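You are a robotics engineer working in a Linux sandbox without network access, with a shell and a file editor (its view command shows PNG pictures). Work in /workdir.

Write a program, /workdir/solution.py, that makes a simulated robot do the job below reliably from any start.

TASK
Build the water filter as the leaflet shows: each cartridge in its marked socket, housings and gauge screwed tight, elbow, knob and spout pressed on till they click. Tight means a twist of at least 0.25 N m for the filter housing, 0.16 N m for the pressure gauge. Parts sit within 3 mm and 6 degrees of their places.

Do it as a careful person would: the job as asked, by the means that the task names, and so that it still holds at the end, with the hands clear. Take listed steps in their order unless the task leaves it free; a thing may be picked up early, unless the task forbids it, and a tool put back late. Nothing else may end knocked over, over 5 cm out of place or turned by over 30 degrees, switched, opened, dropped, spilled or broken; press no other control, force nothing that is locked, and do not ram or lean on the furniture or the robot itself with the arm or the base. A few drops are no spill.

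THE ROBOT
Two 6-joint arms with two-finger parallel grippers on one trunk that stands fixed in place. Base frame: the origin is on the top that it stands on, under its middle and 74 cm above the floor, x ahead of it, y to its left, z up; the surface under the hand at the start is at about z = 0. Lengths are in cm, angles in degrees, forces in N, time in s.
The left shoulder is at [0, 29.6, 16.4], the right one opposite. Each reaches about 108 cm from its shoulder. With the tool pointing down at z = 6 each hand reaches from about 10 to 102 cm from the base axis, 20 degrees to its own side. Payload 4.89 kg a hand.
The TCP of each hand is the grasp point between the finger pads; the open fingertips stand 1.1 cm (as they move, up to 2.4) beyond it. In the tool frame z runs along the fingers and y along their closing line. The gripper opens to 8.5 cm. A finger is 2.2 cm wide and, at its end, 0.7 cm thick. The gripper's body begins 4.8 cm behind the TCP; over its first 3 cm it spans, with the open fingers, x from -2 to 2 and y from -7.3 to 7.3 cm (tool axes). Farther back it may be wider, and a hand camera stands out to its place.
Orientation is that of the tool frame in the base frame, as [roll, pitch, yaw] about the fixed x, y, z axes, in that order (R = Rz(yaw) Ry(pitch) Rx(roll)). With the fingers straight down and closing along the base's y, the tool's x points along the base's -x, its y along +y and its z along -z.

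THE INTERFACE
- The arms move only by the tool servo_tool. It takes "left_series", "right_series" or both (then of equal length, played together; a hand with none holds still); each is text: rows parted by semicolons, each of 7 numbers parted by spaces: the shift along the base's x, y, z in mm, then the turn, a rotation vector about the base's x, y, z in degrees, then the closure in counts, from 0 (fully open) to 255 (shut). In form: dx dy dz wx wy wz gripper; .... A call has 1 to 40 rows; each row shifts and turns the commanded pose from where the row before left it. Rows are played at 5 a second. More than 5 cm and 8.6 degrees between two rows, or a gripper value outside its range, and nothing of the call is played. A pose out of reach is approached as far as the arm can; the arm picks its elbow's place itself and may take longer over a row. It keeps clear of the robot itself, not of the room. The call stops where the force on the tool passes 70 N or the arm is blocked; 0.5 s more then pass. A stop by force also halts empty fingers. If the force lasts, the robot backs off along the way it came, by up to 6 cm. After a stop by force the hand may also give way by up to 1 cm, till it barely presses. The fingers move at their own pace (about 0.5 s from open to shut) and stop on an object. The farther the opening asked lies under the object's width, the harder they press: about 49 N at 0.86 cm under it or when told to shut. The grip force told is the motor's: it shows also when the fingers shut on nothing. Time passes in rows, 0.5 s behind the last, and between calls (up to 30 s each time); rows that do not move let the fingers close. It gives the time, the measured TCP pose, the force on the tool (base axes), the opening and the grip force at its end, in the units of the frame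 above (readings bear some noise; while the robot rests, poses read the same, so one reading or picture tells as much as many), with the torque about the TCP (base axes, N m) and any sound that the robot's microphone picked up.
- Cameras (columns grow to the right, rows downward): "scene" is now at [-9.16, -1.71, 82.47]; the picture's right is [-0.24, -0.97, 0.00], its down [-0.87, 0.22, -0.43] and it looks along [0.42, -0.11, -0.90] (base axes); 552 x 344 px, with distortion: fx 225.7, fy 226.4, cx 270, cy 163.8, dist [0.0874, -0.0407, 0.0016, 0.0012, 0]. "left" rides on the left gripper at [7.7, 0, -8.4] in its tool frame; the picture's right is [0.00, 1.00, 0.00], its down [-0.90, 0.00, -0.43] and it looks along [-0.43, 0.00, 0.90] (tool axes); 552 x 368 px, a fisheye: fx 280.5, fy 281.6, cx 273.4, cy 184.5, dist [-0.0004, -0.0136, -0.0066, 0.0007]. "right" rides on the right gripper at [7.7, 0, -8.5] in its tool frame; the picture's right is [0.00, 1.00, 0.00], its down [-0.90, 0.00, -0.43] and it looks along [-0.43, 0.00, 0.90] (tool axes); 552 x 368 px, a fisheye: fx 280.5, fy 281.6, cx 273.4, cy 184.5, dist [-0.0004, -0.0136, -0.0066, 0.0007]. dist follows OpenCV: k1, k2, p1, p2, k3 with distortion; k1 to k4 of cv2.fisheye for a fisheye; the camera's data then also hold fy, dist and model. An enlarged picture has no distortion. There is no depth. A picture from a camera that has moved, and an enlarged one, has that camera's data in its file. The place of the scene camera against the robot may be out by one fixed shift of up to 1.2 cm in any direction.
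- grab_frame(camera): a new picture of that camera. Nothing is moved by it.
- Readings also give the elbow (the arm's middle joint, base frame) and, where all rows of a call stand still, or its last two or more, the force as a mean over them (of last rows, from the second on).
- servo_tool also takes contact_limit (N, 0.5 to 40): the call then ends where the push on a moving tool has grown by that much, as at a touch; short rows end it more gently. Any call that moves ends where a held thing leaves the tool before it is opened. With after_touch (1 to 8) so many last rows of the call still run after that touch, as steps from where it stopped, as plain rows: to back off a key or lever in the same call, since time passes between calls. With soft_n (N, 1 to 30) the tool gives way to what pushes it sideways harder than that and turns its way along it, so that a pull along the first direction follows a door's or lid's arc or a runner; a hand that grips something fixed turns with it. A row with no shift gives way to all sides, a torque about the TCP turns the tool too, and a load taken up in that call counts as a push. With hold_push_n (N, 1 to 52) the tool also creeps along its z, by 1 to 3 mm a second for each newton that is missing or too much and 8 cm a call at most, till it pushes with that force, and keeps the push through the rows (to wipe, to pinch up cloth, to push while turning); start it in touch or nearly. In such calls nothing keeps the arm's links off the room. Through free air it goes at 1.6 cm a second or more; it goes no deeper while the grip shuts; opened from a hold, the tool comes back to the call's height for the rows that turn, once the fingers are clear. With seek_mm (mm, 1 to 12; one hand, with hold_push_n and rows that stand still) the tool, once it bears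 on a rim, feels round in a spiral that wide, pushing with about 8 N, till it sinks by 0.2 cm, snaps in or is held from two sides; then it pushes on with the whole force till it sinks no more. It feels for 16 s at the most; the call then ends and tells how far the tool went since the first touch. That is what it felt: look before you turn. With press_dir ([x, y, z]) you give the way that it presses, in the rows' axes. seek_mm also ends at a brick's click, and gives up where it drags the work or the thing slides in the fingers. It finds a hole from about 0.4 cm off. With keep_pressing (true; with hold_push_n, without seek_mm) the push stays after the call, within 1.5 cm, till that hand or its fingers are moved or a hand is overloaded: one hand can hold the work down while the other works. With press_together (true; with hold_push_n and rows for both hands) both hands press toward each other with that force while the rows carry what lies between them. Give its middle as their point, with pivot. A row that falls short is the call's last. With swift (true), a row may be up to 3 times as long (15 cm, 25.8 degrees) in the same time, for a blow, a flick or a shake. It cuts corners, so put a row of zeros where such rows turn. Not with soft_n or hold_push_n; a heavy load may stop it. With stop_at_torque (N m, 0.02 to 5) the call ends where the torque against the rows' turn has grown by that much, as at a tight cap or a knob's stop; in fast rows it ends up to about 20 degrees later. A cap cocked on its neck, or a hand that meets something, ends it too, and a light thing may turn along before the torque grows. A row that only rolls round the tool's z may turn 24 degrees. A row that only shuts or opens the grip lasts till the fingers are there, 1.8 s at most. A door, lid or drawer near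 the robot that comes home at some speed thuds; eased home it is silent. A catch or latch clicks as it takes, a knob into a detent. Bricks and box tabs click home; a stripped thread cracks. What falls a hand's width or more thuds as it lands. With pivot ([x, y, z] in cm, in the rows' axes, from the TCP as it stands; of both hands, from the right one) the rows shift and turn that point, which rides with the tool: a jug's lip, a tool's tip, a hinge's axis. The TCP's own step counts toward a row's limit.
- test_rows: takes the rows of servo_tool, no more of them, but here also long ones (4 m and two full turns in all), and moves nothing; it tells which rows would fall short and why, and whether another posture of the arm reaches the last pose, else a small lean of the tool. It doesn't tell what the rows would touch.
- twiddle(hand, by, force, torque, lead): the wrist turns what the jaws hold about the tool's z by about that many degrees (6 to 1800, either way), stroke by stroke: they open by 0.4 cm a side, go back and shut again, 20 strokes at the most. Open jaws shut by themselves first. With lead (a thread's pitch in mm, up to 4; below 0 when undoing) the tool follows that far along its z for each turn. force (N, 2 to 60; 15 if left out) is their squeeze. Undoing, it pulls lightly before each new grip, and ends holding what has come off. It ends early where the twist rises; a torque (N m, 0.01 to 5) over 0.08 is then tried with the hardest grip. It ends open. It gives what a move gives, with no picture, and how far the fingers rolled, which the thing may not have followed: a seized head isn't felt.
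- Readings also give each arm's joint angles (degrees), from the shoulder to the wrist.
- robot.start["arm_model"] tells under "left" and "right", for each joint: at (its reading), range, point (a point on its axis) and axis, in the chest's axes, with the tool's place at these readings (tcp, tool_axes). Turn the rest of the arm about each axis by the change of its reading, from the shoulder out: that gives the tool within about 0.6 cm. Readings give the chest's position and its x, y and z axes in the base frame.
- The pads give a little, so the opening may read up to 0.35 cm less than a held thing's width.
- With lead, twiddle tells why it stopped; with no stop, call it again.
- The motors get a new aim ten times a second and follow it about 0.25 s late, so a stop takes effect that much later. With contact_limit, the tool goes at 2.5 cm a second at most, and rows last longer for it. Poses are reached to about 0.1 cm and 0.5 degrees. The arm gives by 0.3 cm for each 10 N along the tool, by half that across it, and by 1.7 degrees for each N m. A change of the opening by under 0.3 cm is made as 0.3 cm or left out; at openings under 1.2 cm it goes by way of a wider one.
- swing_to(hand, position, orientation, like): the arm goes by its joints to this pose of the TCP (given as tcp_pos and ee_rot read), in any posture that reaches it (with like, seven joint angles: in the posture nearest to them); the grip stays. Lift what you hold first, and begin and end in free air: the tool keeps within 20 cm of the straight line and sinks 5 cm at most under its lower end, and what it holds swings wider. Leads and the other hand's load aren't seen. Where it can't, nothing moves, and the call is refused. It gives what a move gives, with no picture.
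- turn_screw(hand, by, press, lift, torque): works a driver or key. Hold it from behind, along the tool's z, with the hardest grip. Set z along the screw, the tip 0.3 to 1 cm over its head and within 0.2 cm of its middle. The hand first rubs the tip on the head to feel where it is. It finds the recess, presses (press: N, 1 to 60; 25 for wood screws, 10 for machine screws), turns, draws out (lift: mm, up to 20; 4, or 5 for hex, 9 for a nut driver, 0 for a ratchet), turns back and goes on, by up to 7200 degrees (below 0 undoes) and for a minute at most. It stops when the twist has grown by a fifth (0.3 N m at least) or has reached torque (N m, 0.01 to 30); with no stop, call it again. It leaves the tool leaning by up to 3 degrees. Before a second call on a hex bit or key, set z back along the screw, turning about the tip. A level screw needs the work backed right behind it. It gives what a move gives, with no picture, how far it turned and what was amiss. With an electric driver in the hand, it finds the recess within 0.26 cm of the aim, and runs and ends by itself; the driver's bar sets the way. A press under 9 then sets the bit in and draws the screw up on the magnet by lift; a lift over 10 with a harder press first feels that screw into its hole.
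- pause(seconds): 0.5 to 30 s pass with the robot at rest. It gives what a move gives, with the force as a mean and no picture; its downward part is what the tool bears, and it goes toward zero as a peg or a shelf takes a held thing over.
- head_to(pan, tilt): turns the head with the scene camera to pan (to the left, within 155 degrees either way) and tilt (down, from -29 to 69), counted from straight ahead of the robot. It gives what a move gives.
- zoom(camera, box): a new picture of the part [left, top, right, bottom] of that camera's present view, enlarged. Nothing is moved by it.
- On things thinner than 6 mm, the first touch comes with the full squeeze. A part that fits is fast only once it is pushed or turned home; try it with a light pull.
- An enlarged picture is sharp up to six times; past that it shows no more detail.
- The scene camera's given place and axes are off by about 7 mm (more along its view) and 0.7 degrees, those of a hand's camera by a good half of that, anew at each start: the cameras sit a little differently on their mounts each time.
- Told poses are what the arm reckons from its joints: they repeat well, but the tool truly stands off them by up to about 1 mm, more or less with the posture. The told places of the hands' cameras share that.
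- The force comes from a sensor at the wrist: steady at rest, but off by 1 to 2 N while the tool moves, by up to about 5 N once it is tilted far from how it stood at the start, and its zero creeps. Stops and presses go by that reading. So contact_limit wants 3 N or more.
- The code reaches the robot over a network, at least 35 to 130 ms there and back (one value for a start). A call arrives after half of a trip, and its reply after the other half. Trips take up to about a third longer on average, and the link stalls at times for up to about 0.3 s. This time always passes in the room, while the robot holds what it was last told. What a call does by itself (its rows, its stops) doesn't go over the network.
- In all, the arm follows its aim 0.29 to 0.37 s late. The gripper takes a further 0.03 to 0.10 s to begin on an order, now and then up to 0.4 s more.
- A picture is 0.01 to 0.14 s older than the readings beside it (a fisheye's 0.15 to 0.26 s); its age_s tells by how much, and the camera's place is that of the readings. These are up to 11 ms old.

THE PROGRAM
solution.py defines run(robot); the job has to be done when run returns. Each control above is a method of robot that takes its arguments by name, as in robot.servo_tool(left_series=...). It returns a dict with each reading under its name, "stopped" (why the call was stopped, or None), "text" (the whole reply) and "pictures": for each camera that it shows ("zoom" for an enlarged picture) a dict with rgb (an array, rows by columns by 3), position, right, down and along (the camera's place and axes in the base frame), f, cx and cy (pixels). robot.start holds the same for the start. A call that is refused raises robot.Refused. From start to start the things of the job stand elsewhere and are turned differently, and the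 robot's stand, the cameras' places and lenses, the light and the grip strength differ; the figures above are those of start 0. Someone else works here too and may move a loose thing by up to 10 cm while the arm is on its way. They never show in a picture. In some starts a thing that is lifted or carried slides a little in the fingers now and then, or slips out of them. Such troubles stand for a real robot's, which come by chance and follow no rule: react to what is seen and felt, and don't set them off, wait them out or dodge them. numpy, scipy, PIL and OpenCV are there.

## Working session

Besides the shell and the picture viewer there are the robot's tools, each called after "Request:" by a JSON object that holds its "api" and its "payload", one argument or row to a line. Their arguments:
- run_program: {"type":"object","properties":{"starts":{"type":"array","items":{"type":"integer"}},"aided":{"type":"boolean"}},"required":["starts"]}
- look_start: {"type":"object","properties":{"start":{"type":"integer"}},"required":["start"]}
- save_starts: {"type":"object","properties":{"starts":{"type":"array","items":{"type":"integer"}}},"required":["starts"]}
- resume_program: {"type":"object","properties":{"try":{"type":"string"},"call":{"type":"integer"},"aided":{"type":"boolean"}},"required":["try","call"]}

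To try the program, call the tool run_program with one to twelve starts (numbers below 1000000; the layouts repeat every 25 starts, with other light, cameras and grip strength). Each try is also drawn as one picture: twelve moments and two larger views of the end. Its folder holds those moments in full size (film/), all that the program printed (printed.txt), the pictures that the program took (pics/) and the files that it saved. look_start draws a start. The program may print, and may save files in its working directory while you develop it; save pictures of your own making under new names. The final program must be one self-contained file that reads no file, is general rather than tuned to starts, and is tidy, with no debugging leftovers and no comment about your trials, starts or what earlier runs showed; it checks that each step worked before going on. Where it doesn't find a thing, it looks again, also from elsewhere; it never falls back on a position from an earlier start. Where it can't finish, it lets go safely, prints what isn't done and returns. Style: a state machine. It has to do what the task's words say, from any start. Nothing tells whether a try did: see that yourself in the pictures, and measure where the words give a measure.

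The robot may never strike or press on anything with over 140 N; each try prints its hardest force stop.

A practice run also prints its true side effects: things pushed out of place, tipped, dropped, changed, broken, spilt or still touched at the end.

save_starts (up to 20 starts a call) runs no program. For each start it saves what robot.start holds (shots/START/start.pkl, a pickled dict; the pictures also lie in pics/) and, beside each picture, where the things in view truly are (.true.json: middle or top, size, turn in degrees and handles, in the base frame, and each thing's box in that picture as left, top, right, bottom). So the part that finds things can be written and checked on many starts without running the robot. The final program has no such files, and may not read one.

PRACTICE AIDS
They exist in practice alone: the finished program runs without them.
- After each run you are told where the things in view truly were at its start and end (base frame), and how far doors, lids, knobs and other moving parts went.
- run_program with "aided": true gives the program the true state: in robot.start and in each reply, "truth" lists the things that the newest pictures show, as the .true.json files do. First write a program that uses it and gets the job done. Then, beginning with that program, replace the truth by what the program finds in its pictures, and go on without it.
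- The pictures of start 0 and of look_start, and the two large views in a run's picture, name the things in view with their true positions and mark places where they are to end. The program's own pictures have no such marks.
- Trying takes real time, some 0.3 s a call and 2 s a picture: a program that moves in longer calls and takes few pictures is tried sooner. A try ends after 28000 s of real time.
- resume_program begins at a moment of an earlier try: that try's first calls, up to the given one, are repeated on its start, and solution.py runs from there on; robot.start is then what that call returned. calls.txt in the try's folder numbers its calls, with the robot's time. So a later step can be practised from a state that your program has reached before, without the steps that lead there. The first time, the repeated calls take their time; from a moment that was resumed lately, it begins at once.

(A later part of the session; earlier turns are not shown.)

```bash
cd /workdir && cat src/d_motion.py
```

```text
# ----------------------------------------------------------------------------
# Moving: the controls in terms of poses, and paths that keep clear of everything
# ----------------------------------------------------------------------------
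OPEN = 8.5
TRAVEL_FLOOR = 9.5  # nothing of a travelling hand or its load comes within TRAVEL_ROOM of this height
TRAVEL_ROOM = 2.0
PARKS = np.array([[swing, -5.0, 90.0, 85.0, 90.0, 0.0] for swing in (-70, -115, -162)])
STAND = Thing("stand", np.eye(4))
POLE = np.array([[0.6, 0, 11], [-9, 0, 83]]), np.array([[-12.2, 0, 76.4], [-9, 0, 84]]), np.array([1.6, 9.0])  # and the head
SELF_PAIRS = np.array([(i, j) for j, first in enumerate((5, 5, 5, 6, 9, 9, 10)) for i in range(first, 14 if j > 2 else 10)]).T
ARMS_APART = np.full((14, 14), 3.5)
ARMS_APART[3:5, 3:] = ARMS_APART[3:, 3:5] = 7.0  # the elbows are bulkier than their capsules
ARMS_APART[9:, 9:] = 0.0
ARMS_APART[10:, 10:] = ARMS_APART[10:, :3] = -99.0  # these go by the gripper's finer model
FEET_APART = np.array([3.1, 2.2, 3.2, 3.1, 2.2, 2.2])  # from the gripper to the first links of its arm and of the other
LOAD_APART = np.array([0, 0, 0, 4, 4, 1, 1] * 2 + [1, 1, 1, 0, 0])  # from a load to its arm, the other arm and the pole
SWINGS = np.arange(-170.0, 171.0)
JOINT_WEIGHTS = np.array([1, 1, 0.8, 0.5, 0.4, 0.25])


class Setback(Exception):
    """A step didn't come out as it should."""


class NoWay(Setback):
    """An arm can't get somewhere; nothing has gone wrong yet."""


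def moved(poses, shifts):
    """Each of the poses with its shift; the arguments broadcast."""
    poses = poses + np.zeros(np.shape(shifts)[:-1] + (4, 4))
    poses[..., :3, 3] += shifts
    return poses


class Rig:
    """The robot with its latest readings, what it holds and what stands round it."""

    def __init__(self, robot):
        self.robot = robot
        self.readings = dict(robot.start)
        self.arms = {hand: Arm(hand, robot.start) for hand in HANDS}
        self.aims = {hand: self.tool(hand) for hand in HANDS}  # the commanded poses, from which rows count
        self.closure = {hand: 0 for hand in HANDS}
        self.load = {hand: None for hand in HANDS}  # the thing held and its pose in the tool frame
        self.came_by = {hand: [] for hand in HANDS}  # the corners of each arm's last path
        self.things = []
        self.floor = TRAVEL_FLOOR
        self.clicked = self.bumped = False
        self.random = np.random.default_rng(1)

    # --- readings ---
    def note(self, reply):
        self.readings.update(reply)
        self.clicked |= any(line.startswith("heard") and ("snap" in line or "click" in line) for line in reply["text"].splitlines())
        return reply

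    def tool(self, hand):
        turn = Rotation.from_euler("xyz", self.readings[hand + "_ee_rot"], degrees=True)
        return pose(self.readings[hand + "_tcp_pos"], turn.as_matrix())

    def joints(self, hand):
        return np.delete(np.array(self.readings[hand + "_joint angles"], float), 2)

    def gap(self, hand):
        return self.readings[hand + "_finger_gap"]

    def holds(self, hand, grip):
        """Whether the fingers press on something as wide as the grip is meant for."""
        return abs(self.gap(hand) - grip.width) < 0.35 and self.readings[hand + "_grasp_force"] > 3

    def force(self, hand):
        return np.array(self.readings[hand + "_force"], float)

    def torque(self, hand):
        return np.array(self.readings[hand + "_ft_torque"], float)

    # --- plain moves ---
    def hold(self, hand, thing, grip):
        """Takes note that the thing is in the hand; the fingers have centred it between them."""
        off = (inv(self.tool(hand)) @ thing.T @ grip.T)[:3, 3]
        self.load[hand] = thing, pose(off * [1, 0, 1]) @ inv(grip.T)

    def play(self, hand, poses, **options):
        """Runs through the poses; an opening among them is taken up on the way. Gives the last reply."""
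        for first in range(0, len(poses), 40):
            rows, last = [], self.aims[hand]
            for T in poses[first:first + 40]:
                if np.ndim(T) == 0:
                    self.closure[hand], T = int(np.clip(round(255 * (1 - T / OPEN)), 0, 255)), last
                shift, turn = difference(last, T)
                rows.append(" ".join(f"{value:.3f}" for value in (*shift * 10, *turn)) + f" {self.closure[hand]}")
                last = T
            reply = self.note(self.robot.servo_tool(**{hand + "_series": ";".join(rows)}, **options))
            shift, turn = difference(last, self.tool(hand))
            arrived = not reply["stopped"] and "hold_push_n" not in options and norm(shift) < 0.2 and norm(turn) < 0.8
            self.aims[hand] = shifted(last, shift / 2) if arrived else self.tool(hand)
            if self.load[hand]:
                thing, in_hand = self.load[hand]
                thing.T = self.tool(hand) @ in_hand
                if "left the tool" in (reply["stopped"] or ""):
                    self.load[hand] = None
                    raise Setback(f"the {thing.kind} slipped out of the {hand} hand")
            self.bumped |= "leant on" in reply["text"]
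            if reply["stopped"] or "out of reach" in reply["text"]:
                break
        return reply

    def line(self, hand, goal, step=2.0, **options):
        """Moves straight to a pose, by so many cm a row."""
        shift, turn = difference(self.tool(hand), goal)
        count = int(max(norm(shift) / step, norm(turn) / 8)) + 1
        return self.play(hand, between(self.tool(hand), goal, count), **options)

    def stand(self, hand, count=1, **options):
        return self.play(hand, [self.aims[hand]] * count, **options)

    def jaws(self, hand, gap):
        return self.play(hand, [gap])

    def short_of(self, hand, goal):
        return norm(difference(self.tool(hand), goal)[0])

    def settle(self, hand, goal):
        """Works off what is left of the way to a pose in free air. The arm ignores tiny steps, so it hops there."""
        for _ in range(3):
            shift, turn = difference(self.tool(hand), goal)
            if norm(shift[:2]) < 0.05 and abs(shift[2]) < 0.15 and norm(turn) < 0.7:
                return
            self.play(hand, between(self.tool(hand), shifted(goal, 0.3 * EZ), int(max(norm(shift), norm(turn) / 6)) + 1) + [goal])
        if self.short_of(hand, goal) > 0.3:
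            raise Setback(f"the {hand} hand can't get to where it is to be")

    def feel(self, hand, goal, step=0.5, limit=5.0):
        """Moves straight to a pose, but stops at a touch. Tells whether there was one."""
        return bool(self.line(hand, goal, step, contact_limit=limit)["stopped"])

    def ease(self, hand, unloaded):
        """Takes the strain out of the arm, so that it doesn't spring when it lets go."""
        for _ in range(3):
            T, strain = self.aims[hand], self.force(hand) - unloaded
            if norm(strain) < 3.5:
                break
            give = 0.015 * (strain + T[:3, 2] * (strain @ T[:3, 2]))
            self.play(hand, [turned(shifted(T, give), self.torque(hand) * 1.2)])

    # --- room to move ---
    def balls(self, gap, load):
        balls = hand_balls(round(gap, 1))
        if load:
            skin = apply(load[1], load[0].shape.skin)
            balls = np.vstack([balls, np.column_stack([skin, np.full(len(skin), 0.1)])])
        return balls

    def standing(self, skip=()):
        """The things that are in no hand."""
        held = [load[0] for load in self.load.values() if load]
        return [thing for thing in self.things if thing not in skip and thing not in held]

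    def room_for(self, points, radii, skip=(), floor=0.0):
        """The least gap between sets of balls [m, n, 3] and the things or the table."""
        gaps = points[..., 2] - floor - radii
        radii = np.broadcast_to(radii, gaps.shape)
        for thing in (STAND, *self.standing(skip)):
            near = np.linalg.norm(points - thing.centre, axis=-1) - radii < thing.shape.reach + 3
            if near.any():
                gaps[near] = np.minimum(gaps[near], thing.distance(points[near]) - radii[near])
        return gaps.min(-1)

    def swing(self, hand):
        """The range of the first joint over which the shoulder's housing meets none of the things."""
        arm, now = self.arms[hand], self.joints(hand)[0]
        gaps = np.full(len(SWINGS), 9.0)
        for thing in self.standing():
            gaps = np.minimum(gaps, arm.shoulder_gaps(SWINGS, thing))
        blocked = SWINGS[gaps < min(0.5, np.interp(now, SWINGS, gaps) - 0.1)]
        return max([-180, *blocked[blocked < now]]), min([180, *blocked[blocked > now]])

    def cramps(self, thing):
        """Whether a thing stands within the sweep of a shoulder."""
        return any(np.min(arm.shoulder_gaps(SWINGS, thing)) < 0.5 for arm in self.arms.values())

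    def parks(self, hand):
        """Joints at which the arm is out of the way, from near to far."""
        parks = PARKS.copy()
        parks[:, 0] = np.maximum(parks[:, 0], self.swing(hand)[0] + 1)
        return parks

    def aside(self, hand):
        """The joints of the other arm once it has made all the way it can."""
        return self.joints(OTHER[hand]) if self.load[OTHER[hand]] else self.parks(OTHER[hand])[-1]

    def feet_margin(self, hand, Q, gap, starts, ends, radii):
        """How much farther than needed the gripper stays off the first links of both arms."""
        T, balls = self.arms[hand].tool(Q), hand_balls(round(self.gap(hand) if gap is None else gap, 1))
        margin = point_gaps((T @ [0, 0, -8, 1])[:, None, :3], starts, ends) - radii - FEET_APART - 13
        near = margin.min(1) < 3
        points = balls[:, :3] @ T[near, :3, :3].transpose(0, 2, 1) + T[near, None, :3, 3]
        gaps = point_gaps(points[:, :, None], starts[near, None], ends[near, None]) - balls[:, 3:]
        margin[near] = gaps.min(1) - radii - FEET_APART
        return margin

    def arm_margin(self, hand, Q, other, gap=None):
        """How much farther than needed the arm's links stay off the robot, the table and the things at joints Q [m, 6]."""
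        arm, (low, high) = self.arms[hand], self.swing(hand)
        a, b, r = arm.links(Q)
        c, d, _ = self.arms[OTHER[hand]].links(other)
        i, j = SELF_PAIRS
        shares = np.linspace(0, 1, 7)[:, None, None, None]
        points = (a[:, 3:9] + shares * (b - a)[:, 3:9]).transpose(1, 0, 2, 3).reshape(len(Q), -1, 3)
        margins = [
            segment_gaps(a[:, i], b[:, i], a[:, j], b[:, j]) - r[i] - r[j] - 3.7,
            segment_gaps(a[:, 3:, None], b[:, 3:, None], POLE[0], POLE[1]) - r[3:, None] - POLE[2] - 2,
            segment_gaps(a[:, :, None], b[:, :, None], c[:, None], d[:, None]) - r[:, None] - r - ARMS_APART,
            self.feet_margin(hand, Q, gap, np.hstack([a[:, :3], c[:, :3]]), np.hstack([b[:, :3], d[:, :3]]), np.tile(r[:3], 2)),
            self.room_for(points[:, 1:], np.tile(r[3:9], 7)[1:]) - 2,
            72 - b[..., 0] - np.maximum(b[..., 2] - 52, 0),  # a wall stands ahead, with a shelf high up
            np.minimum(105 - np.abs(b[..., 1]), 60 + b[..., 0]),
        ]
        margin = np.min([margin.reshape(len(Q), -1).min(1) for margin in margins], 0)
        return np.where(arm.allows(Q) & (Q[:, 0] > low) & (Q[:, 0] < high), margin, -99.0)

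    def load_room(self, hand, Q, other, load):
        """How far a load stays off the robot's links at joints Q."""
        (a, b, r), (c, d, _) = self.arms[hand].links(Q), self.arms[OTHER[hand]].links(other)
        starts, ends = (np.hstack([own[:, :7], theirs[:, :10], np.tile(pole, (len(Q), 1, 1))])
                        for own, theirs, pole in ((a, c, POLE[0]), (b, d, POLE[1])))
        T, points = self.arms[hand].tool(Q) @ load[1], load[0].shape.skin[::4]
        points = points @ T[:, :3, :3].transpose(0, 2, 1) + T[:, None, :3, 3]
        gaps = point_gaps(points[:, :, None], starts[:, None], ends[:, None]).min(1)
        return (gaps - np.concatenate([r[:7], r[:10], POLE[2]]) - LOAD_APART).min(1)

    def room(self, hand, Q, gap=None, load="held", skip=(), floor=0.0, other=None, margin=0.0):
        """How far the hand with its load stays off everything at joints Q [m, 6]; -inf where the arm can't be.

        The other arm counts as it stands, or at the joints given. The arm's links are to keep the margin."""
        Q = np.atleast_2d(Q)
        other = np.broadcast_to(self.joints(OTHER[hand]) if other is None else other, Q.shape)
        load = self.load[hand] if isinstance(load, str) else load
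        room = np.full(len(Q), -np.inf)
        good = np.flatnonzero(np.isfinite(Q + other).all(1))
        if len(good):
            good = good[self.arm_margin(hand, Q[good], other[good], gap) > np.broadcast_to(margin, len(Q))[good]]
        if len(good):
            mine = self.balls(self.gap(hand) if gap is None else gap, load)
            T = self.arms[hand].tool(Q[good])
            points = mine[:, :3] @ T[:, :3, :3].transpose(0, 2, 1) + T[:, None, :3, 3]
            room[good] = self.room_for(points, mine[:, 3], (*skip, load and load[0]), floor)
            if load:
                room[good] = np.minimum(room[good], self.load_room(hand, Q[good], other[good], load))
            their_load = self.load[OTHER[hand]]
            theirs = self.balls(self.gap(OTHER[hand]), their_load if their_load and their_load[0] not in skip else None)
            for k, spots, their_tool in zip(good, points, self.arms[OTHER[hand]].tool(other[good])):
                if norm(spots.mean(0) - their_tool[:3, 3]) < 32:
                    gaps = cdist(spots, apply(their_tool, theirs[:, :3])) - mine[:, 3:] - theirs[:, 3]
                    room[k] = min(room[k], gaps.min())
        return room

    # --- free paths ---
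    def joint_path(self, hand, goal):
        """Corners of a clear path in joint space from the present joints, or None."""
        start = self.joints(hand)
        ends = np.array([start, goal])
        pinch = min(self.arm_margin(hand, start[None], self.joints(OTHER[hand])[None])[0] - 0.3, 0)
        at_ends = self.room(hand, ends, margin=pinch)
        needed, floor = min(TRAVEL_ROOM, at_ends.clip(0.4).min() - 0.2), self.floor
        while floor > 0 and (self.room(hand, ends, floor=floor, margin=pinch) < np.minimum(needed, at_ends)).any():
            floor -= 1.0

        def free(a, b):
            """The share of the way from a to b that is clear."""
            shares = np.linspace(0, 1, int(np.abs((b - a) * JOINT_WEIGHTS).max() / 1.5) + 2)[1:]
            Q = a + shares[:, None] * (b - a)
            gone = np.abs(Q - start).max(1)
            bad = (self.room(hand, Q, floor=max(floor, 0), margin=pinch * (gone < 25)) < needed) & (gone > 2.5)
            return 1.0 if not bad.any() else max(0.0, shares[bad.argmax()] - 2 * shares[0])

        def branch(tree, k):
            return [] if k is None else branch(tree, tree[k][1]) + [tree[k][0]]

        def grow(tree, toward, most):
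            k = int(np.argmin([norm((q - toward) * JOINT_WEIGHTS) for q, _ in tree]))
            q = tree[k][0]
            toward = q + (toward - q) * min(1.0, most / (np.abs(toward - q).max() + 1e-9))
            share = free(q, toward)
            if share > 0.1:
                tree.append((q + share * (toward - q), k))
            return share

        if free(start, goal) == 1:
            return [start, goal]
        trees = [(start, None)], [(goal, None)]
        for corner in self.came_by[hand][-2::-1]:
            grow(trees[0], corner, 999)
        for attempt in range(200):
            mine, theirs = trees[::1 if attempt % 2 else -1]
            share = self.random.random()
            aim = start + share * (goal - start) + self.random.normal(size=6) * (12 + attempt / 5) - [0, 12, 15, 27, 0, 0]
            if grow(mine, aim, 40) > 0.1 and grow(theirs, mine[-1][0], 999) == 1:
                path = branch(trees[0], len(trees[0]) - 1) + branch(trees[1], len(trees[1]) - 1)[::-1][1:]
                short = [path[0]]
                while len(path) > 1:
                    path = path[next(k for k in range(len(path) - 1, 0, -1) if k == 1 or free(path[0], path[k]) == 1):]
                    short.append(path[0])
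                return short
        return None

    def path_poses(self, hand, corners):
        """Rows along a joint path, gentle at each corner and slower with a load."""
        poses, pace = [], 2.4 if self.load[hand] else 4.2
        for a, b in zip(corners, corners[1:]):
            T = self.arms[hand].tool(np.linspace(a, b, 61))
            steps = [max(norm(shift) / pace, norm(turn) / 7.5) for shift, turn in map(difference, T, T[1:])]
            length = np.concatenate([[0], np.cumsum(np.maximum(steps, np.abs(b - a).max() / 600))])
            count = int(length[-1]) + 1
            marks = np.append(np.linspace(0, length[-1], 2 * count + 1)[1::2], length[-1])
            poses += list(self.arms[hand].tool(a + np.interp(marks, length, np.linspace(0, 1, 61))[:, None] * (b - a)))
        return poses

    def make_way(self, hand, Q, farther=0, berth=0.0, stay=False):
        """Parks the other arm as far out as it takes for this one to stand at all the joints Q, or if within a berth.

        If the other arm is hemmed in, this one lets it out, unless it has to stay."""
        other, Q = OTHER[hand], np.atleast_2d(Q)
        Q = Q[np.isfinite(Q).all(1)]
        if self.load[other] or not len(Q):
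            return

        def ease_with(joints):
            joints = np.broadcast_to(joints, Q.shape)
            return np.minimum([self.arm_margin(hand, Q, joints), self.room(hand, Q, other=joints, margin=-99)], TRAVEL_ROOM)

        parks, now = self.parks(other), self.joints(other)
        (a, b, r), (c, d, _) = self.arms[hand].links(Q), self.arms[other].links(now)
        near = (segment_gaps(a[:, :, None], b[:, :, None], c[3:], d[3:]) - r[:, None] - r[3:]).min() < berth
        wanted = ease_with(parks[-1]) - 0.01
        if farther or (berth and near and np.abs(now - parks).max(1).min() > 1) or (ease_with(now) < wanted).any():
            park = next(park for park in parks[farther:] if (ease_with(park) >= wanted).all())
            with contextlib.suppress(NoWay):
                return self.travel(other, park, polite=True)
            if not stay:
                self.travel(hand, self.parks(hand)[0], polite=True)
                self.travel(other, park, polite=True)

    def travel(self, hand, goal, polite=False):
        """Takes the hand to a pose, or the arm to six joint angles, by a clear path."""
        target = goal if goal.ndim == 2 else self.arms[hand].tool(goal)
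        joints = self.arms[hand].solve(target)
        if not self.room(hand, joints, other=self.aside(hand))[0] > 0:
            raise NoWay(f"the {hand} hand has no room where it is to go")
        for attempt in range(3):
            if np.abs(joints - self.joints(hand)).max() < 0.3:
                return
            if not polite:
                self.make_way(hand, joints, attempt)
            corners = self.joint_path(hand, joints) if self.room(hand, joints)[0] > 0 else None
            if corners:
                self.came_by[hand] = corners
                reply = self.play(hand, self.path_poses(hand, corners)[:-1] + [target])
                if reply["stopped"]:
                    self.bumped = True
                    raise Setback(f"the {hand} hand was stopped on its way: {reply['stopped']}")
                if self.short_of(hand, target) < 0.5:
                    return
        raise NoWay(f"the {hand} arm finds no way")

    def lane(self, hand, T, away, other):
        """Poses on a straight line out from T, up to where the hand is free to travel."""
        poses = moved(T, np.arange(0, 24, 1.0)[:, None] * away)
        Q = self.arms[hand].solve(poses)
        room = self.room(hand, Q, floor=self.floor, other=other)
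        possible = np.isfinite(room) & (np.abs(Q[:, 5] - Q[0, 5]) < 90)
        count = int(np.cumprod(possible[1:]).sum()) + 1
        free = np.flatnonzero(room[:count] > TRAVEL_ROOM + 0.3)
        return poses[:free[0] + 1 if len(free) else count]

    def approach(self, hand, T, away):
        """Travels to the outer end of the lane that leads to a pose, with the other arm clear of all of it."""
        poses = self.lane(hand, T, away, self.aside(hand))
        self.make_way(hand, self.arms[hand].solve(poses), berth=8.0)
        self.travel(hand, poses[-1])

    def withdraw(self, hand, away, least=0.0):
        """Leaves by a straight line, till the hand is free to travel."""
        start = shifted(self.tool(hand), least * away)
        self.make_way(hand, self.arms[hand].solve(self.lane(hand, start, away, self.aside(hand))), stay=True)
        self.line(hand, self.lane(hand, start, away, None)[-1], 1.5)
```

```bash
cd /workdir && cat src/g_grips.py src/b_z_parts.py
```

```text
# ----------------------------------------------------------------------------
# The steps of the leaflet, the ways to hold each part, and the choice among them
# ----------------------------------------------------------------------------
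class Step:
    """A part, its place on the base, the heights of its foot there and how it is made fast.

    From the rim on it may meet the base; below entered it is in its seat; at home it is all the way down."""

    def __init__(self, kind, spot, rim, entered, home, fastening, yaw=0.0, tight=None):
        self.kind, self.spot, self.rim, self.entered, self.home = kind, spot, rim, entered, home
        self.fastening, self.yaw, self.tight = fastening, yaw, tight

    def seat(self, base, height):
        return base.T @ twist([*self.spot, height, 0, 0, self.yaw])

    def top(self, base):
        """The part's highest point when it is home."""
        x, z = TOPS[self.kind]
        return apply(self.seat(base, self.home), [x, 0, z])


STEPS = [
    *[Step("gasket", collar, 4.5, 4.7, 3.0, "strip down") for collar in COLLARS],
    *[Step(kind, collar, 4.5, 4.15, 3.0, "press") for kind, collar in zip(CARTRIDGES, COLLARS)],
    *[Step("housing", collar, 4.5, 4.42, 3.47, "screw", tight=0.25) for collar in COLLARS],
    Step("strainer", PORT_IN, 4.5, 4.2, 3.0, "press"),
    Step("elbow", PORT_IN, 5.6, 5.5, 4.5, "click", yaw=180.0),
    Step("gauge", PORT_BAR, 4.65, 4.45, 3.6, "screw", tight=0.16),
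    Step("knob", PORT_TAP, 5.0, 4.95, 3.8, "click"),
    Step("spout", PORT_OUT, 5.3, 5.2, 3.9, "click"),
]

# For each way of coming at a part: its width there, the height of the hold on it, and how far the fingertips pass that.
HOLDS = {
    "gasket": {"top": (0.67, 0.25, 0.2)},
    **{kind: {"top": (3.6, 9.0, 1.5), "side": (3.5, 4.5, 1.2)} for kind in CARTRIDGES},
    "housing": {"top": (5.74, 9.2, 0.9), "side": (5.5, 4.5, 1.3), "foot": (5.9, 0.7, 1.3)},
    "strainer": {"top": (1.2, 2.2, 0.5), "side": (1.2, 0.0, 0.3), "ends": (2.6, 1.3, 0.3)},
    "elbow": {"top": (2.0, 2.1, 0.6), "side": (2.0, -0.1, 0.45), "foot": (2.0, 0.5, 0.5), "ends": (3.0, 1.5, 0.45),
              "arm": (1.5, 2.1, 0.4)},
    "gauge": {"top": (3.8, 2.0, 0.7), "side": (3.8, 1.3, 1.2), "foot": (3.8, 1.6, 0.6)},
    "knob": {"top": (2.8, 2.0, 0.8), "side": (2.8, 1.4, 0.8), "foot": (2.8, 1.7, 0.5)},
    "spout": {"top": (0.86, 4.6, 0.85), "side": (1.8, 1.2, 0.5), "neck": (0.86, 5.4, 0.3)},
}
OFF_AXIS = {("gasket", "top"): (0, 2.6), ("elbow", "top"): (0.4, 0), ("elbow", "arm"): (2.2, 0)}
WAYS = {"top": [(-EZ, EY)], "foot": [(EZ, EX)],  # the fingers' direction and their closing line
        **dict.fromkeys(("side", "neck"), [(EY, EX), (-EY, EX)]), **dict.fromkeys(("ends", "arm"), [(EY, EZ), (-EY, EZ)])}
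LEANS = (0, 12, -12, 22, -22, 32, -32, 45, -45)  # about the closing line
HANDOVER_COST, ASIDE_COST = 40.0, 400.0
STANDOFF = 8.0  # how far back each hand stands before and after a handover


class Grip:
    """A way to hold a part: T is the tool's pose in the part's frame."""

    def __init__(self, T, width, way, lean):
        pinch = width < 0.7  # the limp gasket is pinched by its wall
        self.T, self.width, self.way = T, width, way
        self.cost = lean * lean / 25 + 100 * (pinch and lean != 0) + 60 * (way == "neck")
        self.opening = 1.6 if pinch else width + 1.6
        self.squeeze = width - 0.32 if pinch else max(width - 1.0, 0.0)

    def points(self, gap):
        """The hand's balls in the part's frame, here and on its straight way in."""
        balls = hand_balls(round(gap, 1))
        spots = [apply(self.T, balls[:, :3] - back * EZ) for back in (0, 1, 2, 4)]
        return np.vstack(spots), np.tile(balls[:, 3], len(spots))


@functools.lru_cache(maxsize=None)
def grips(kind):
    """The ways to hold a kind of part in which the hand doesn't run into it, the plainest first."""
    found = []
    for way, (width, height, depth) in HOLDS[kind].items():
        point = np.array([*OFF_AXIS.get((kind, way), (0, 0)), height])
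        for (fingers, closing), sign, lean in itertools.product(WAYS[way], (1, -1), LEANS):
            R = rot(lean * closing)
            z, tip = R @ fingers, point + depth * R @ fingers
            corner = kind == "gasket" and lean != 0  # only the pads' lower corners get down to it
            if corner:
                tip = point + depth * fingers + 0.22 / np.tan(np.radians(lean)) * EX - 1.1 * np.sign(lean) * R[:, 0]
            grip = Grip(frame(tip - fingertip(width) * z, z, sign * closing), 0.5 if corner else width, way, lean)
            spots, radii = grip.points(grip.opening)
            if abs(lean) < 40 if kind == "gasket" else (SHAPES[kind].distance(spots) > radii - 0.1).all():
                found.append(grip)
    return sorted(found, key=lambda grip: grip.cost)


def hands_fit(given, taken):
    """Whether one hand can take a part by one grip while the other holds it by another, and the other can then leave."""
    for still, moving in ((given, taken), (taken, given)):
        spots, radii = moving.points(moving.opening)
        if (hand_shape(round(still.width, 1)).distance(apply(inv(still.T), spots)) < radii + 0.1).any():
            return False
    return angle_between(given.T[:3, 2], taken.T[:3, 2]) > 60


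def spins(shape):
    """The turns about its axis that leave a part the same."""
    return np.array([twist([0, 0, 0, 0, 0, yaw]) for yaw in range(0, 360, 15 if shape.round else 360)])


class Planner:
    def __init__(self, rig):
        self.rig = rig
        self.tried = collections.Counter()  # how often each hand has tried each grip in this step

    def costs(self, hand, poses, away, gap, skip=()):
        """How awkward each pose of the hand is, with the straight way out of it; inf where it can't be."""
        rig, arm = self.rig, self.rig.arms[hand]
        Q = arm.solve(poses)
        cost = np.maximum(np.abs(Q[:, 5]) - 120, 0) / 3 + np.abs(Q[:, 4] - 90) / 10 + np.abs(Q[:, 2] - 100) / 6
        cost, away = np.nan_to_num(cost, nan=np.inf), np.broadcast_to(away, (len(poses), 3))
        for distance, least, ample in ((0.5, 0.25, 1.2), (0, 0, 0), (4, 0.3, 1.5), (10, 0.5, 2.5)):
            live = np.flatnonzero(np.isfinite(cost))
            there = arm.solve(moved(poses[live], distance * away[live]))
            room = rig.room(hand, there, gap, None, skip, other=rig.parks(OTHER[hand])[-1])
            cost[live] += np.where(room > least, 30 * np.maximum(ample - room.clip(0), 0), np.inf)
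        return cost

    def mount(self, hand, thing, T, gap, step, base):
        """The cost of mounting a part that the hand holds at T in the part's frame, and the best spin for it."""
        turns = spins(thing.shape)
        height = (step.rim if step.fastening == "strip down" else step.home) + 0.4
        cost = self.costs(hand, step.seat(base, height) @ turns @ T, EZ, gap, [thing])
        if step.fastening == "screw":
            cost = cost + np.minimum(np.roll(cost, 3), 200) / 2
        return cost.min(), turns[cost.argmin()]

    def pick(self, thing, step=None, base=None):
        """The hand, the grip and the part's pose to take it by, and whether that leads on to the step's seat."""
        @functools.lru_cache(maxsize=None)
        def mounting(hand, grip):
            return self.mount(hand, thing, grip.T, grip.opening, step, base)[0] if grip.way == "top" else np.inf

        def onward(hand, grip):
            cost = min(mounting(hand, grip), ASIDE_COST)
            for taken in grips(thing.kind):
                if HANDOVER_COST + taken.cost < cost and taken.way == "top" and hands_fit(grip, taken):
                    cost = min(cost, HANDOVER_COST + taken.cost + mounting(OTHER[hand], taken))
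            return cost

        best, choice = np.inf, None
        level = thing.shape.round and thing.T[2, 2] ** 2 < 0.5
        parts = (frame(thing.T[:3, 3], thing.T[:3, 2], EZ) if level else thing.T) @ spins(thing.shape)
        for grip, hand in itertools.product(grips(thing.kind), HANDS):
            poses = parts @ grip.T
            slant = np.degrees(np.arccos(np.clip(-poses[:, 2, 2], -1, 1)))
            cost = grip.cost + slant / 2 + 150 * np.abs(poses[:, 2, 1]) + self.rig.short_of(hand, thing.T) / 8
            cost += 10 * self.tried[hand, grip] ** 2
            live = np.flatnonzero((slant < 50) & (cost < best))
            if len(live):
                cost = cost[live] + self.costs(hand, poses[live], -poses[live, :3, 2], grip.opening, [thing])
                if cost.min() < best:
                    rest = onward(hand, grip) if step else ASIDE_COST
                    if cost.min() + rest < best:
                        best, choice = cost.min() + rest, (hand, grip, parts[live[cost.argmin()]], rest < ASIDE_COST)
        return choice

    def open_spots(self, near, skip):
        """Spots in the middle of the table, how far the next thing is from each, and how far they are from a point."""
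        spots = np.mgrid[16:53:4, -40:41:4, 1:2].reshape(3, -1).T.astype(float)
        free = np.min([thing.distance(spots) for thing in (STAND, *self.rig.standing(skip))], 0)
        return spots - EZ, free, np.linalg.norm((spots - near)[:, :2], axis=1)

    def meeting(self, giver, given, step, base):
        """The other hand's grip and the part's pose for a handover: low over open table, both hands leaning down."""
        rig, taker = self.rig, OTHER[giver]
        thing, in_hand = rig.load[giver]
        options = [(taken.cost + self.mount(taker, thing, taken.T, taken.opening, step, base)[0], k, taken)
                   for k, taken in enumerate(grips(thing.kind)) if taken.way == "top" and hands_fit(given, taken)]
        spots, free, far = self.open_spots(np.array([32.0, 0, 0]), [thing])
        spot_costs = far / 3 + 2 * np.maximum(12 - free, 0) + 2 * np.maximum(14 - base.distance(spots), 0)
        for cost, _, taken in sorted(options):
            if cost == np.inf:
                break
            u, v = given.T[:3, 2], taken.T[:3, 2]
            local = frame(thing.shape.centre, unit(u + v) if norm(u + v) > 0.3 else given.T[:3, 1], u - v)
            toward = 90 if giver == "right" else -90
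            ways = list(itertools.product((18, 23, 30), range(-60, 61, 20), (0, -20, 20)))
            turns = np.array([frame(z * EZ, -EZ, heading(toward + yaw)) @ twist([0, 0, 0, tip, 0, 0]) for z, yaw, tip in ways])
            parts = moved(turns @ inv(local), spots[:, None]).reshape(-1, 4, 4)
            mine, theirs = rig.arms[giver].solve(parts @ inv(in_hand)), rig.arms[taker].solve(parts @ taken.T)
            costs = (spot_costs[:, None] + np.abs(ways) @ [1.5, 0.1, 0.3]).ravel()
            costs += 2 * rig.random.random(len(costs))
            for Q in (mine, theirs):
                costs += np.maximum(np.abs(Q[:, 5]) - 150, 0) + np.maximum(np.abs(Q[:, 4] - 90) - 50, 0)
            order = np.argsort(costs)[:np.isfinite(costs).sum()]
            for batch in np.array_split(order, len(order) // 100 + 1)[:40]:
                for (hand, held), back in itertools.product(((giver, inv(in_hand)), (taker, taken.T)), (0, STANDOFF)):
                    Q = rig.arms[hand].solve(parts[batch] @ held @ pose(-back * EZ))
                    room = rig.room(hand, Q, floor=rig.floor, other=rig.parks(OTHER[hand])[-1])
                    batch, Q = batch[room > TRAVEL_ROOM + 0.5], Q[room > TRAVEL_ROOM + 0.5]
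                    if len(batch):
                        batch = batch[rig.arm_margin(hand, Q, (theirs if hand == giver else mine)[batch]) > 1.0]
                if len(batch):
                    return taken, parts[batch[0]]
        raise Setback(f"the hands can't meet to pass on the {thing.kind}")

    def resting_place(self, hand, gap):
        """A pose in which the held part rests on open table, out of the shoulders' way."""
        rig = self.rig
        thing, in_hand = rig.load[hand]
        spots, free, far = self.open_spots(np.array([34.0, 0, 0]), [thing])
        roots = np.min([np.linalg.norm((spots - arm.root * arm.mirror)[:, :2], axis=1) for arm in rig.arms.values()], 0)
        costs = far / 2 + 6 * np.maximum(thing.shape.reach + 5 - free, 0) + 1000 * ((roots < 26) | (free < thing.shape.reach))
        T = rested(thing.kind, turned(thing.T, rotvec(rot_between(rig.tool(hand)[:3, 2], -EZ))), [])
        T[:2, 3] -= apply(T, thing.shape.centre)[:2]
        best = np.argsort(costs)[:30]
        parts = moved(np.array([turned(T, yaw * EZ, (0, 0, 0)) for yaw in range(0, 360, 45)]), spots[best, None])
        parts = parts.reshape(-1, 4, 4)
        costs = np.repeat(costs[best], 8) + self.costs(hand, moved(parts, 0.2 * EZ) @ inv(in_hand), EZ, gap, [thing])
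        if costs.min() >= 1000:
            raise Setback(f"there is no place to put down the {thing.kind}")
        return parts[costs.argmin()]

    def upright(self, point, gap, hands, skip):
        """A hand and its costs for standing straight over a point at each of 24 yaws."""
        poses = np.array([pose(point, rot(yaw * EZ) @ FLIP) for yaw in range(0, 360, 15)])
        for hand in hands:
            costs = self.costs(hand, poses, EZ, gap, skip)
            if costs.min() < np.inf:
                return hand, poses, costs
        raise Setback("neither hand can stand over the part")


# ----------------------------------------------------------------------------
# The kit: every part has its origin at its foot, z along its axis, x to its side arm
# ----------------------------------------------------------------------------
PLATE = 3.0
COLLARS = [(-8.4, 2.8), (0.0, 2.8), (8.4, 2.8)]
PORT_IN, PORT_BAR, PORT_TAP, PORT_OUT = (-10.8, -4.4), (-4.2, -4.4), (4.2, -4.4), (10.8, -4.4)


def turned_part(profile, material):
    return Shape().lathe([0, 0, 0], EZ, profile, material)


def base_shape():
    shape = Shape().box([0, 0, 1.45], [13.47, 6.97, 1.45], "white")
    shape.mark([-2.87, -1.0, PLATE], 0.53, "black").mark([5.55, -1.0, PLATE], 0.53, "green")
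    for collar in COLLARS:
        shape.lathe([*collar, 0], EZ, [(2.34, PLATE), (2.34, 4.38), (2.26, 4.5), (2.05, 4.5), (2.05, 3.0),
                                       (0.5, 3.0), (0.5, 4.1), (0.4, 4.2), (0, 4.2)], "grey")
    shape.lathe([*PORT_IN, 0], EZ, [(1.1, PLATE), (1.1, 4.5), (0.82, 4.5), (0.66, 4.3, "hole"), (0.66, 3), (0, 3)], "grey")
    shape.lathe([*PORT_BAR, 0], EZ, [(0.5, 3.5), (0.5, 4.55), (0.4, 4.65), (0, 4.65)], "brass")
    shape.lathe([*PORT_TAP, 0], EZ, [(1.3, PLATE), (1.3, 3.7), (1.1, 3.9), (0.4, 3.9, "brass"), (0.4, 5), (0, 5)], "chrome")
    return shape.lathe([*PORT_OUT, 0], EZ, [(1.2, PLATE), (1.2, 3.7), (1, 3.9), (0.5, 3.9), (0.5, 5.3), (0, 5.3)], "chrome")


def cartridge_shape(body, caps):
    return turned_part([(0, 2, "hole"), (0.62, 2), (0.62, 0.15, caps), (0.78, 0), (1.8, 0), (1.8, 0.7), (1.75, 0.7, body),
                        (1.75, 9.3, caps), (1.8, 9.3), (1.8, 9.87), (1.67, 10), (0.78, 10), (0.62, 9.85, "hole"), (0.62, 8), (0, 8)], caps)


def elbow_shape():
    shape = turned_part([(0, 1.2), (0.62, 1.2), (0.62, 0), (1.0, 0), (1.0, 0.22, "blue"), (1.0, 0.38, "white"),
                         (1.0, 2.7), (0.7, 3.0), (0, 3.0)], "white")
    return shape.lathe([0, 0, 2.1], EX, [(0.75, 0.6), (0.75, 2.3), (0.52, 2.3, "blue"), (0.52, 2.62), (0, 2.62)], "white")


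def spout_shape():
    shape = turned_part([(0, 0), (0.9, 0), (0.9, 3.1), (0.43, 3.5)], "chrome")
    bend = [(2.25 - 2.25 * np.cos(a), 0, 7.2 + 2.25 * np.sin(a)) for a in np.radians(np.arange(0, 181, 22.5))]
    shape.tube([(0, 0, 3.5), *bend, (4.5, 0, 6.1)], 0.43, "chrome")
    return shape.lathe([4.5, 0, 0], EZ, [(0, 5.6), (0.5, 5.6), (0.5, 6.1), (0.43, 6.1)], "chrome")


def rest_shape():
    shape = Shape().box([0, 0, 0.25], [12.0, 3.4, 0.25], "wood")
    return shape.box([0, 1.35, 1.0], [12.0, 0.5, 0.5], "wood").box([0, -1.35, 1.0], [12.0, 0.5, 0.5], "wood")


def board_shape():
    shape = Shape().box([0, 0, 0.5], [14.0, 3.2, 0.5], "wood")
    for x, radius in ((-5.5, 0.5), (0, 0.4), (5.5, 0.35), (11, 0.45)):
        shape.lathe([x, 0, 1], EZ, [(radius, 0), (radius, 1.3), (0, 1.3)], "wood")
    return shape.lathe([-11, 0, 1], EZ, [(1.1, 0), (1.1, 1.3), (0.7, 1.3, "hole"), (0.7, 0), (0, 0)], "wood")


def leaflet_shape():
    return Shape().box([0, 0, 0.15], [21, 9.6, 0.15], "white").box([0, -2.1, 13.4], [21, 0.1, 15], "paper", -30)


def stand_shape():
    """The foot of the robot's camera pole."""
    shape = Shape().box([-2.2, 0, 10.2], [9.8, 2.8, 1.4], "black")
    return shape.lathe([0, 0, 0], EZ, [(5.3, 0), (5.3, 5), (4.6, 5), (4.6, 7), (3, 7), (3, 10)], "black")


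SHAPES = {kind: shape.finish() for kind, shape in {
    "base": base_shape(),
    "gasket": turned_part([(2.45, 0), (2.95, 0), (2.95, 0.5), (2.45, 0.5), (2.45, 0)], "red"),
    "sediment": cartridge_shape("white", "white"),
    "carbon": cartridge_shape("black", "slate"),
    "mineral": cartridge_shape("green", "white"),
    "housing": turned_part([(0, 9.9), (2.45, 9.9), (2.45, 8.2, "clear"), (2.45, 1.4, "blue"), (2.45, 0), (2.95, 0),
                            (2.95, 1.4), (2.75, 1.4, "clear"), (2.75, 8.2, "blue"), (2.87, 8.2), (2.87, 10.05),
                            (2.42, 10.55), (0, 10.7)], "blue"),
    "strainer": turned_part([(0, 0), (0.6, 0), (0.6, 0.25, "grey"), (0.6, 2.3, "white"), (0.6, 2.5), (0.5, 2.6), (0, 2.6)], "white"),
    "elbow": elbow_shape(),
    "gauge": turned_part([(0, 0), (0.88, 0), (0.88, 0.92, "chrome"), (1.65, 0.92), (1.9, 1.2), (1.9, 2.8), (1.72, 3.0, "white"),
                          (0, 3.0)], "brass"),
    "knob": turned_part([(0, 0), (1.18, 0), (1.18, 1.5), (1.4, 1.5), (1.4, 2.5), (1.1, 2.8), (0, 2.8)], "blue"),
    "spout": spout_shape(),
    "rest": rest_shape(),
    "board": board_shape(),
    "leaflet": leaflet_shape(),
    "stand": stand_shape(),
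}.items()}


class Thing:
    """Something on the table or in a hand, at pose T."""

    def __init__(self, kind, T):
        self.kind, self.T, self.shape = kind, T, SHAPES[kind]
        self.doubt = 0.0  # how far from there it may be

    @property
    def centre(self):
        return apply(self.T, self.shape.centre)

    def distance(self, points):
        return self.shape.distance(apply(inv(self.T), points))


TOPS = {"gasket": (0, 0.5), "sediment": (0, 10), "carbon": (0, 10), "mineral": (0, 10), "housing": (0, 10.7),
        "strainer": (0, 2.6), "elbow": (0, 3.0), "gauge": (0, 3.0), "knob": (0, 2.8), "spout": (2.25, 9.88)}  # x and z
CARTRIDGES = ("sediment", "carbon", "mineral")
FLATS = {"base": PLATE, "board": 1.0, "rest": 1.5}  # things that others may rest on, and how high
UPRIGHT, LYING, UPTURNED = np.eye(3), rot([90, 0, 0]), rot([180, 0, 0])
RESTS = {kind: [UPRIGHT, LYING, UPTURNED] for kind in SHAPES}  # the ways a thing can rest, the usual ones first
RESTS.update(gasket=[UPRIGHT], elbow=[rot([-90, 0, 0]) @ rot([0, 0, 6.5]), LYING @ rot([0, 0, -6.5]), UPRIGHT, UPTURNED],
             gauge=[UPRIGHT, rot([50, 0, 0]), LYING, UPTURNED], knob=[UPRIGHT, rot([82, 0, 0]), LYING, UPTURNED],
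             spout=[rot([94.3, 0, 0]) @ rot([0, 0, -3]), rot([-94.3, 0, 0]) @ rot([0, 0, 3])])
USUAL_RESTS = {"housing": 2}
FACING = {"leaflet": range(-120, -59, 4)}  # the leaflet stands behind the work and faces the robot
```

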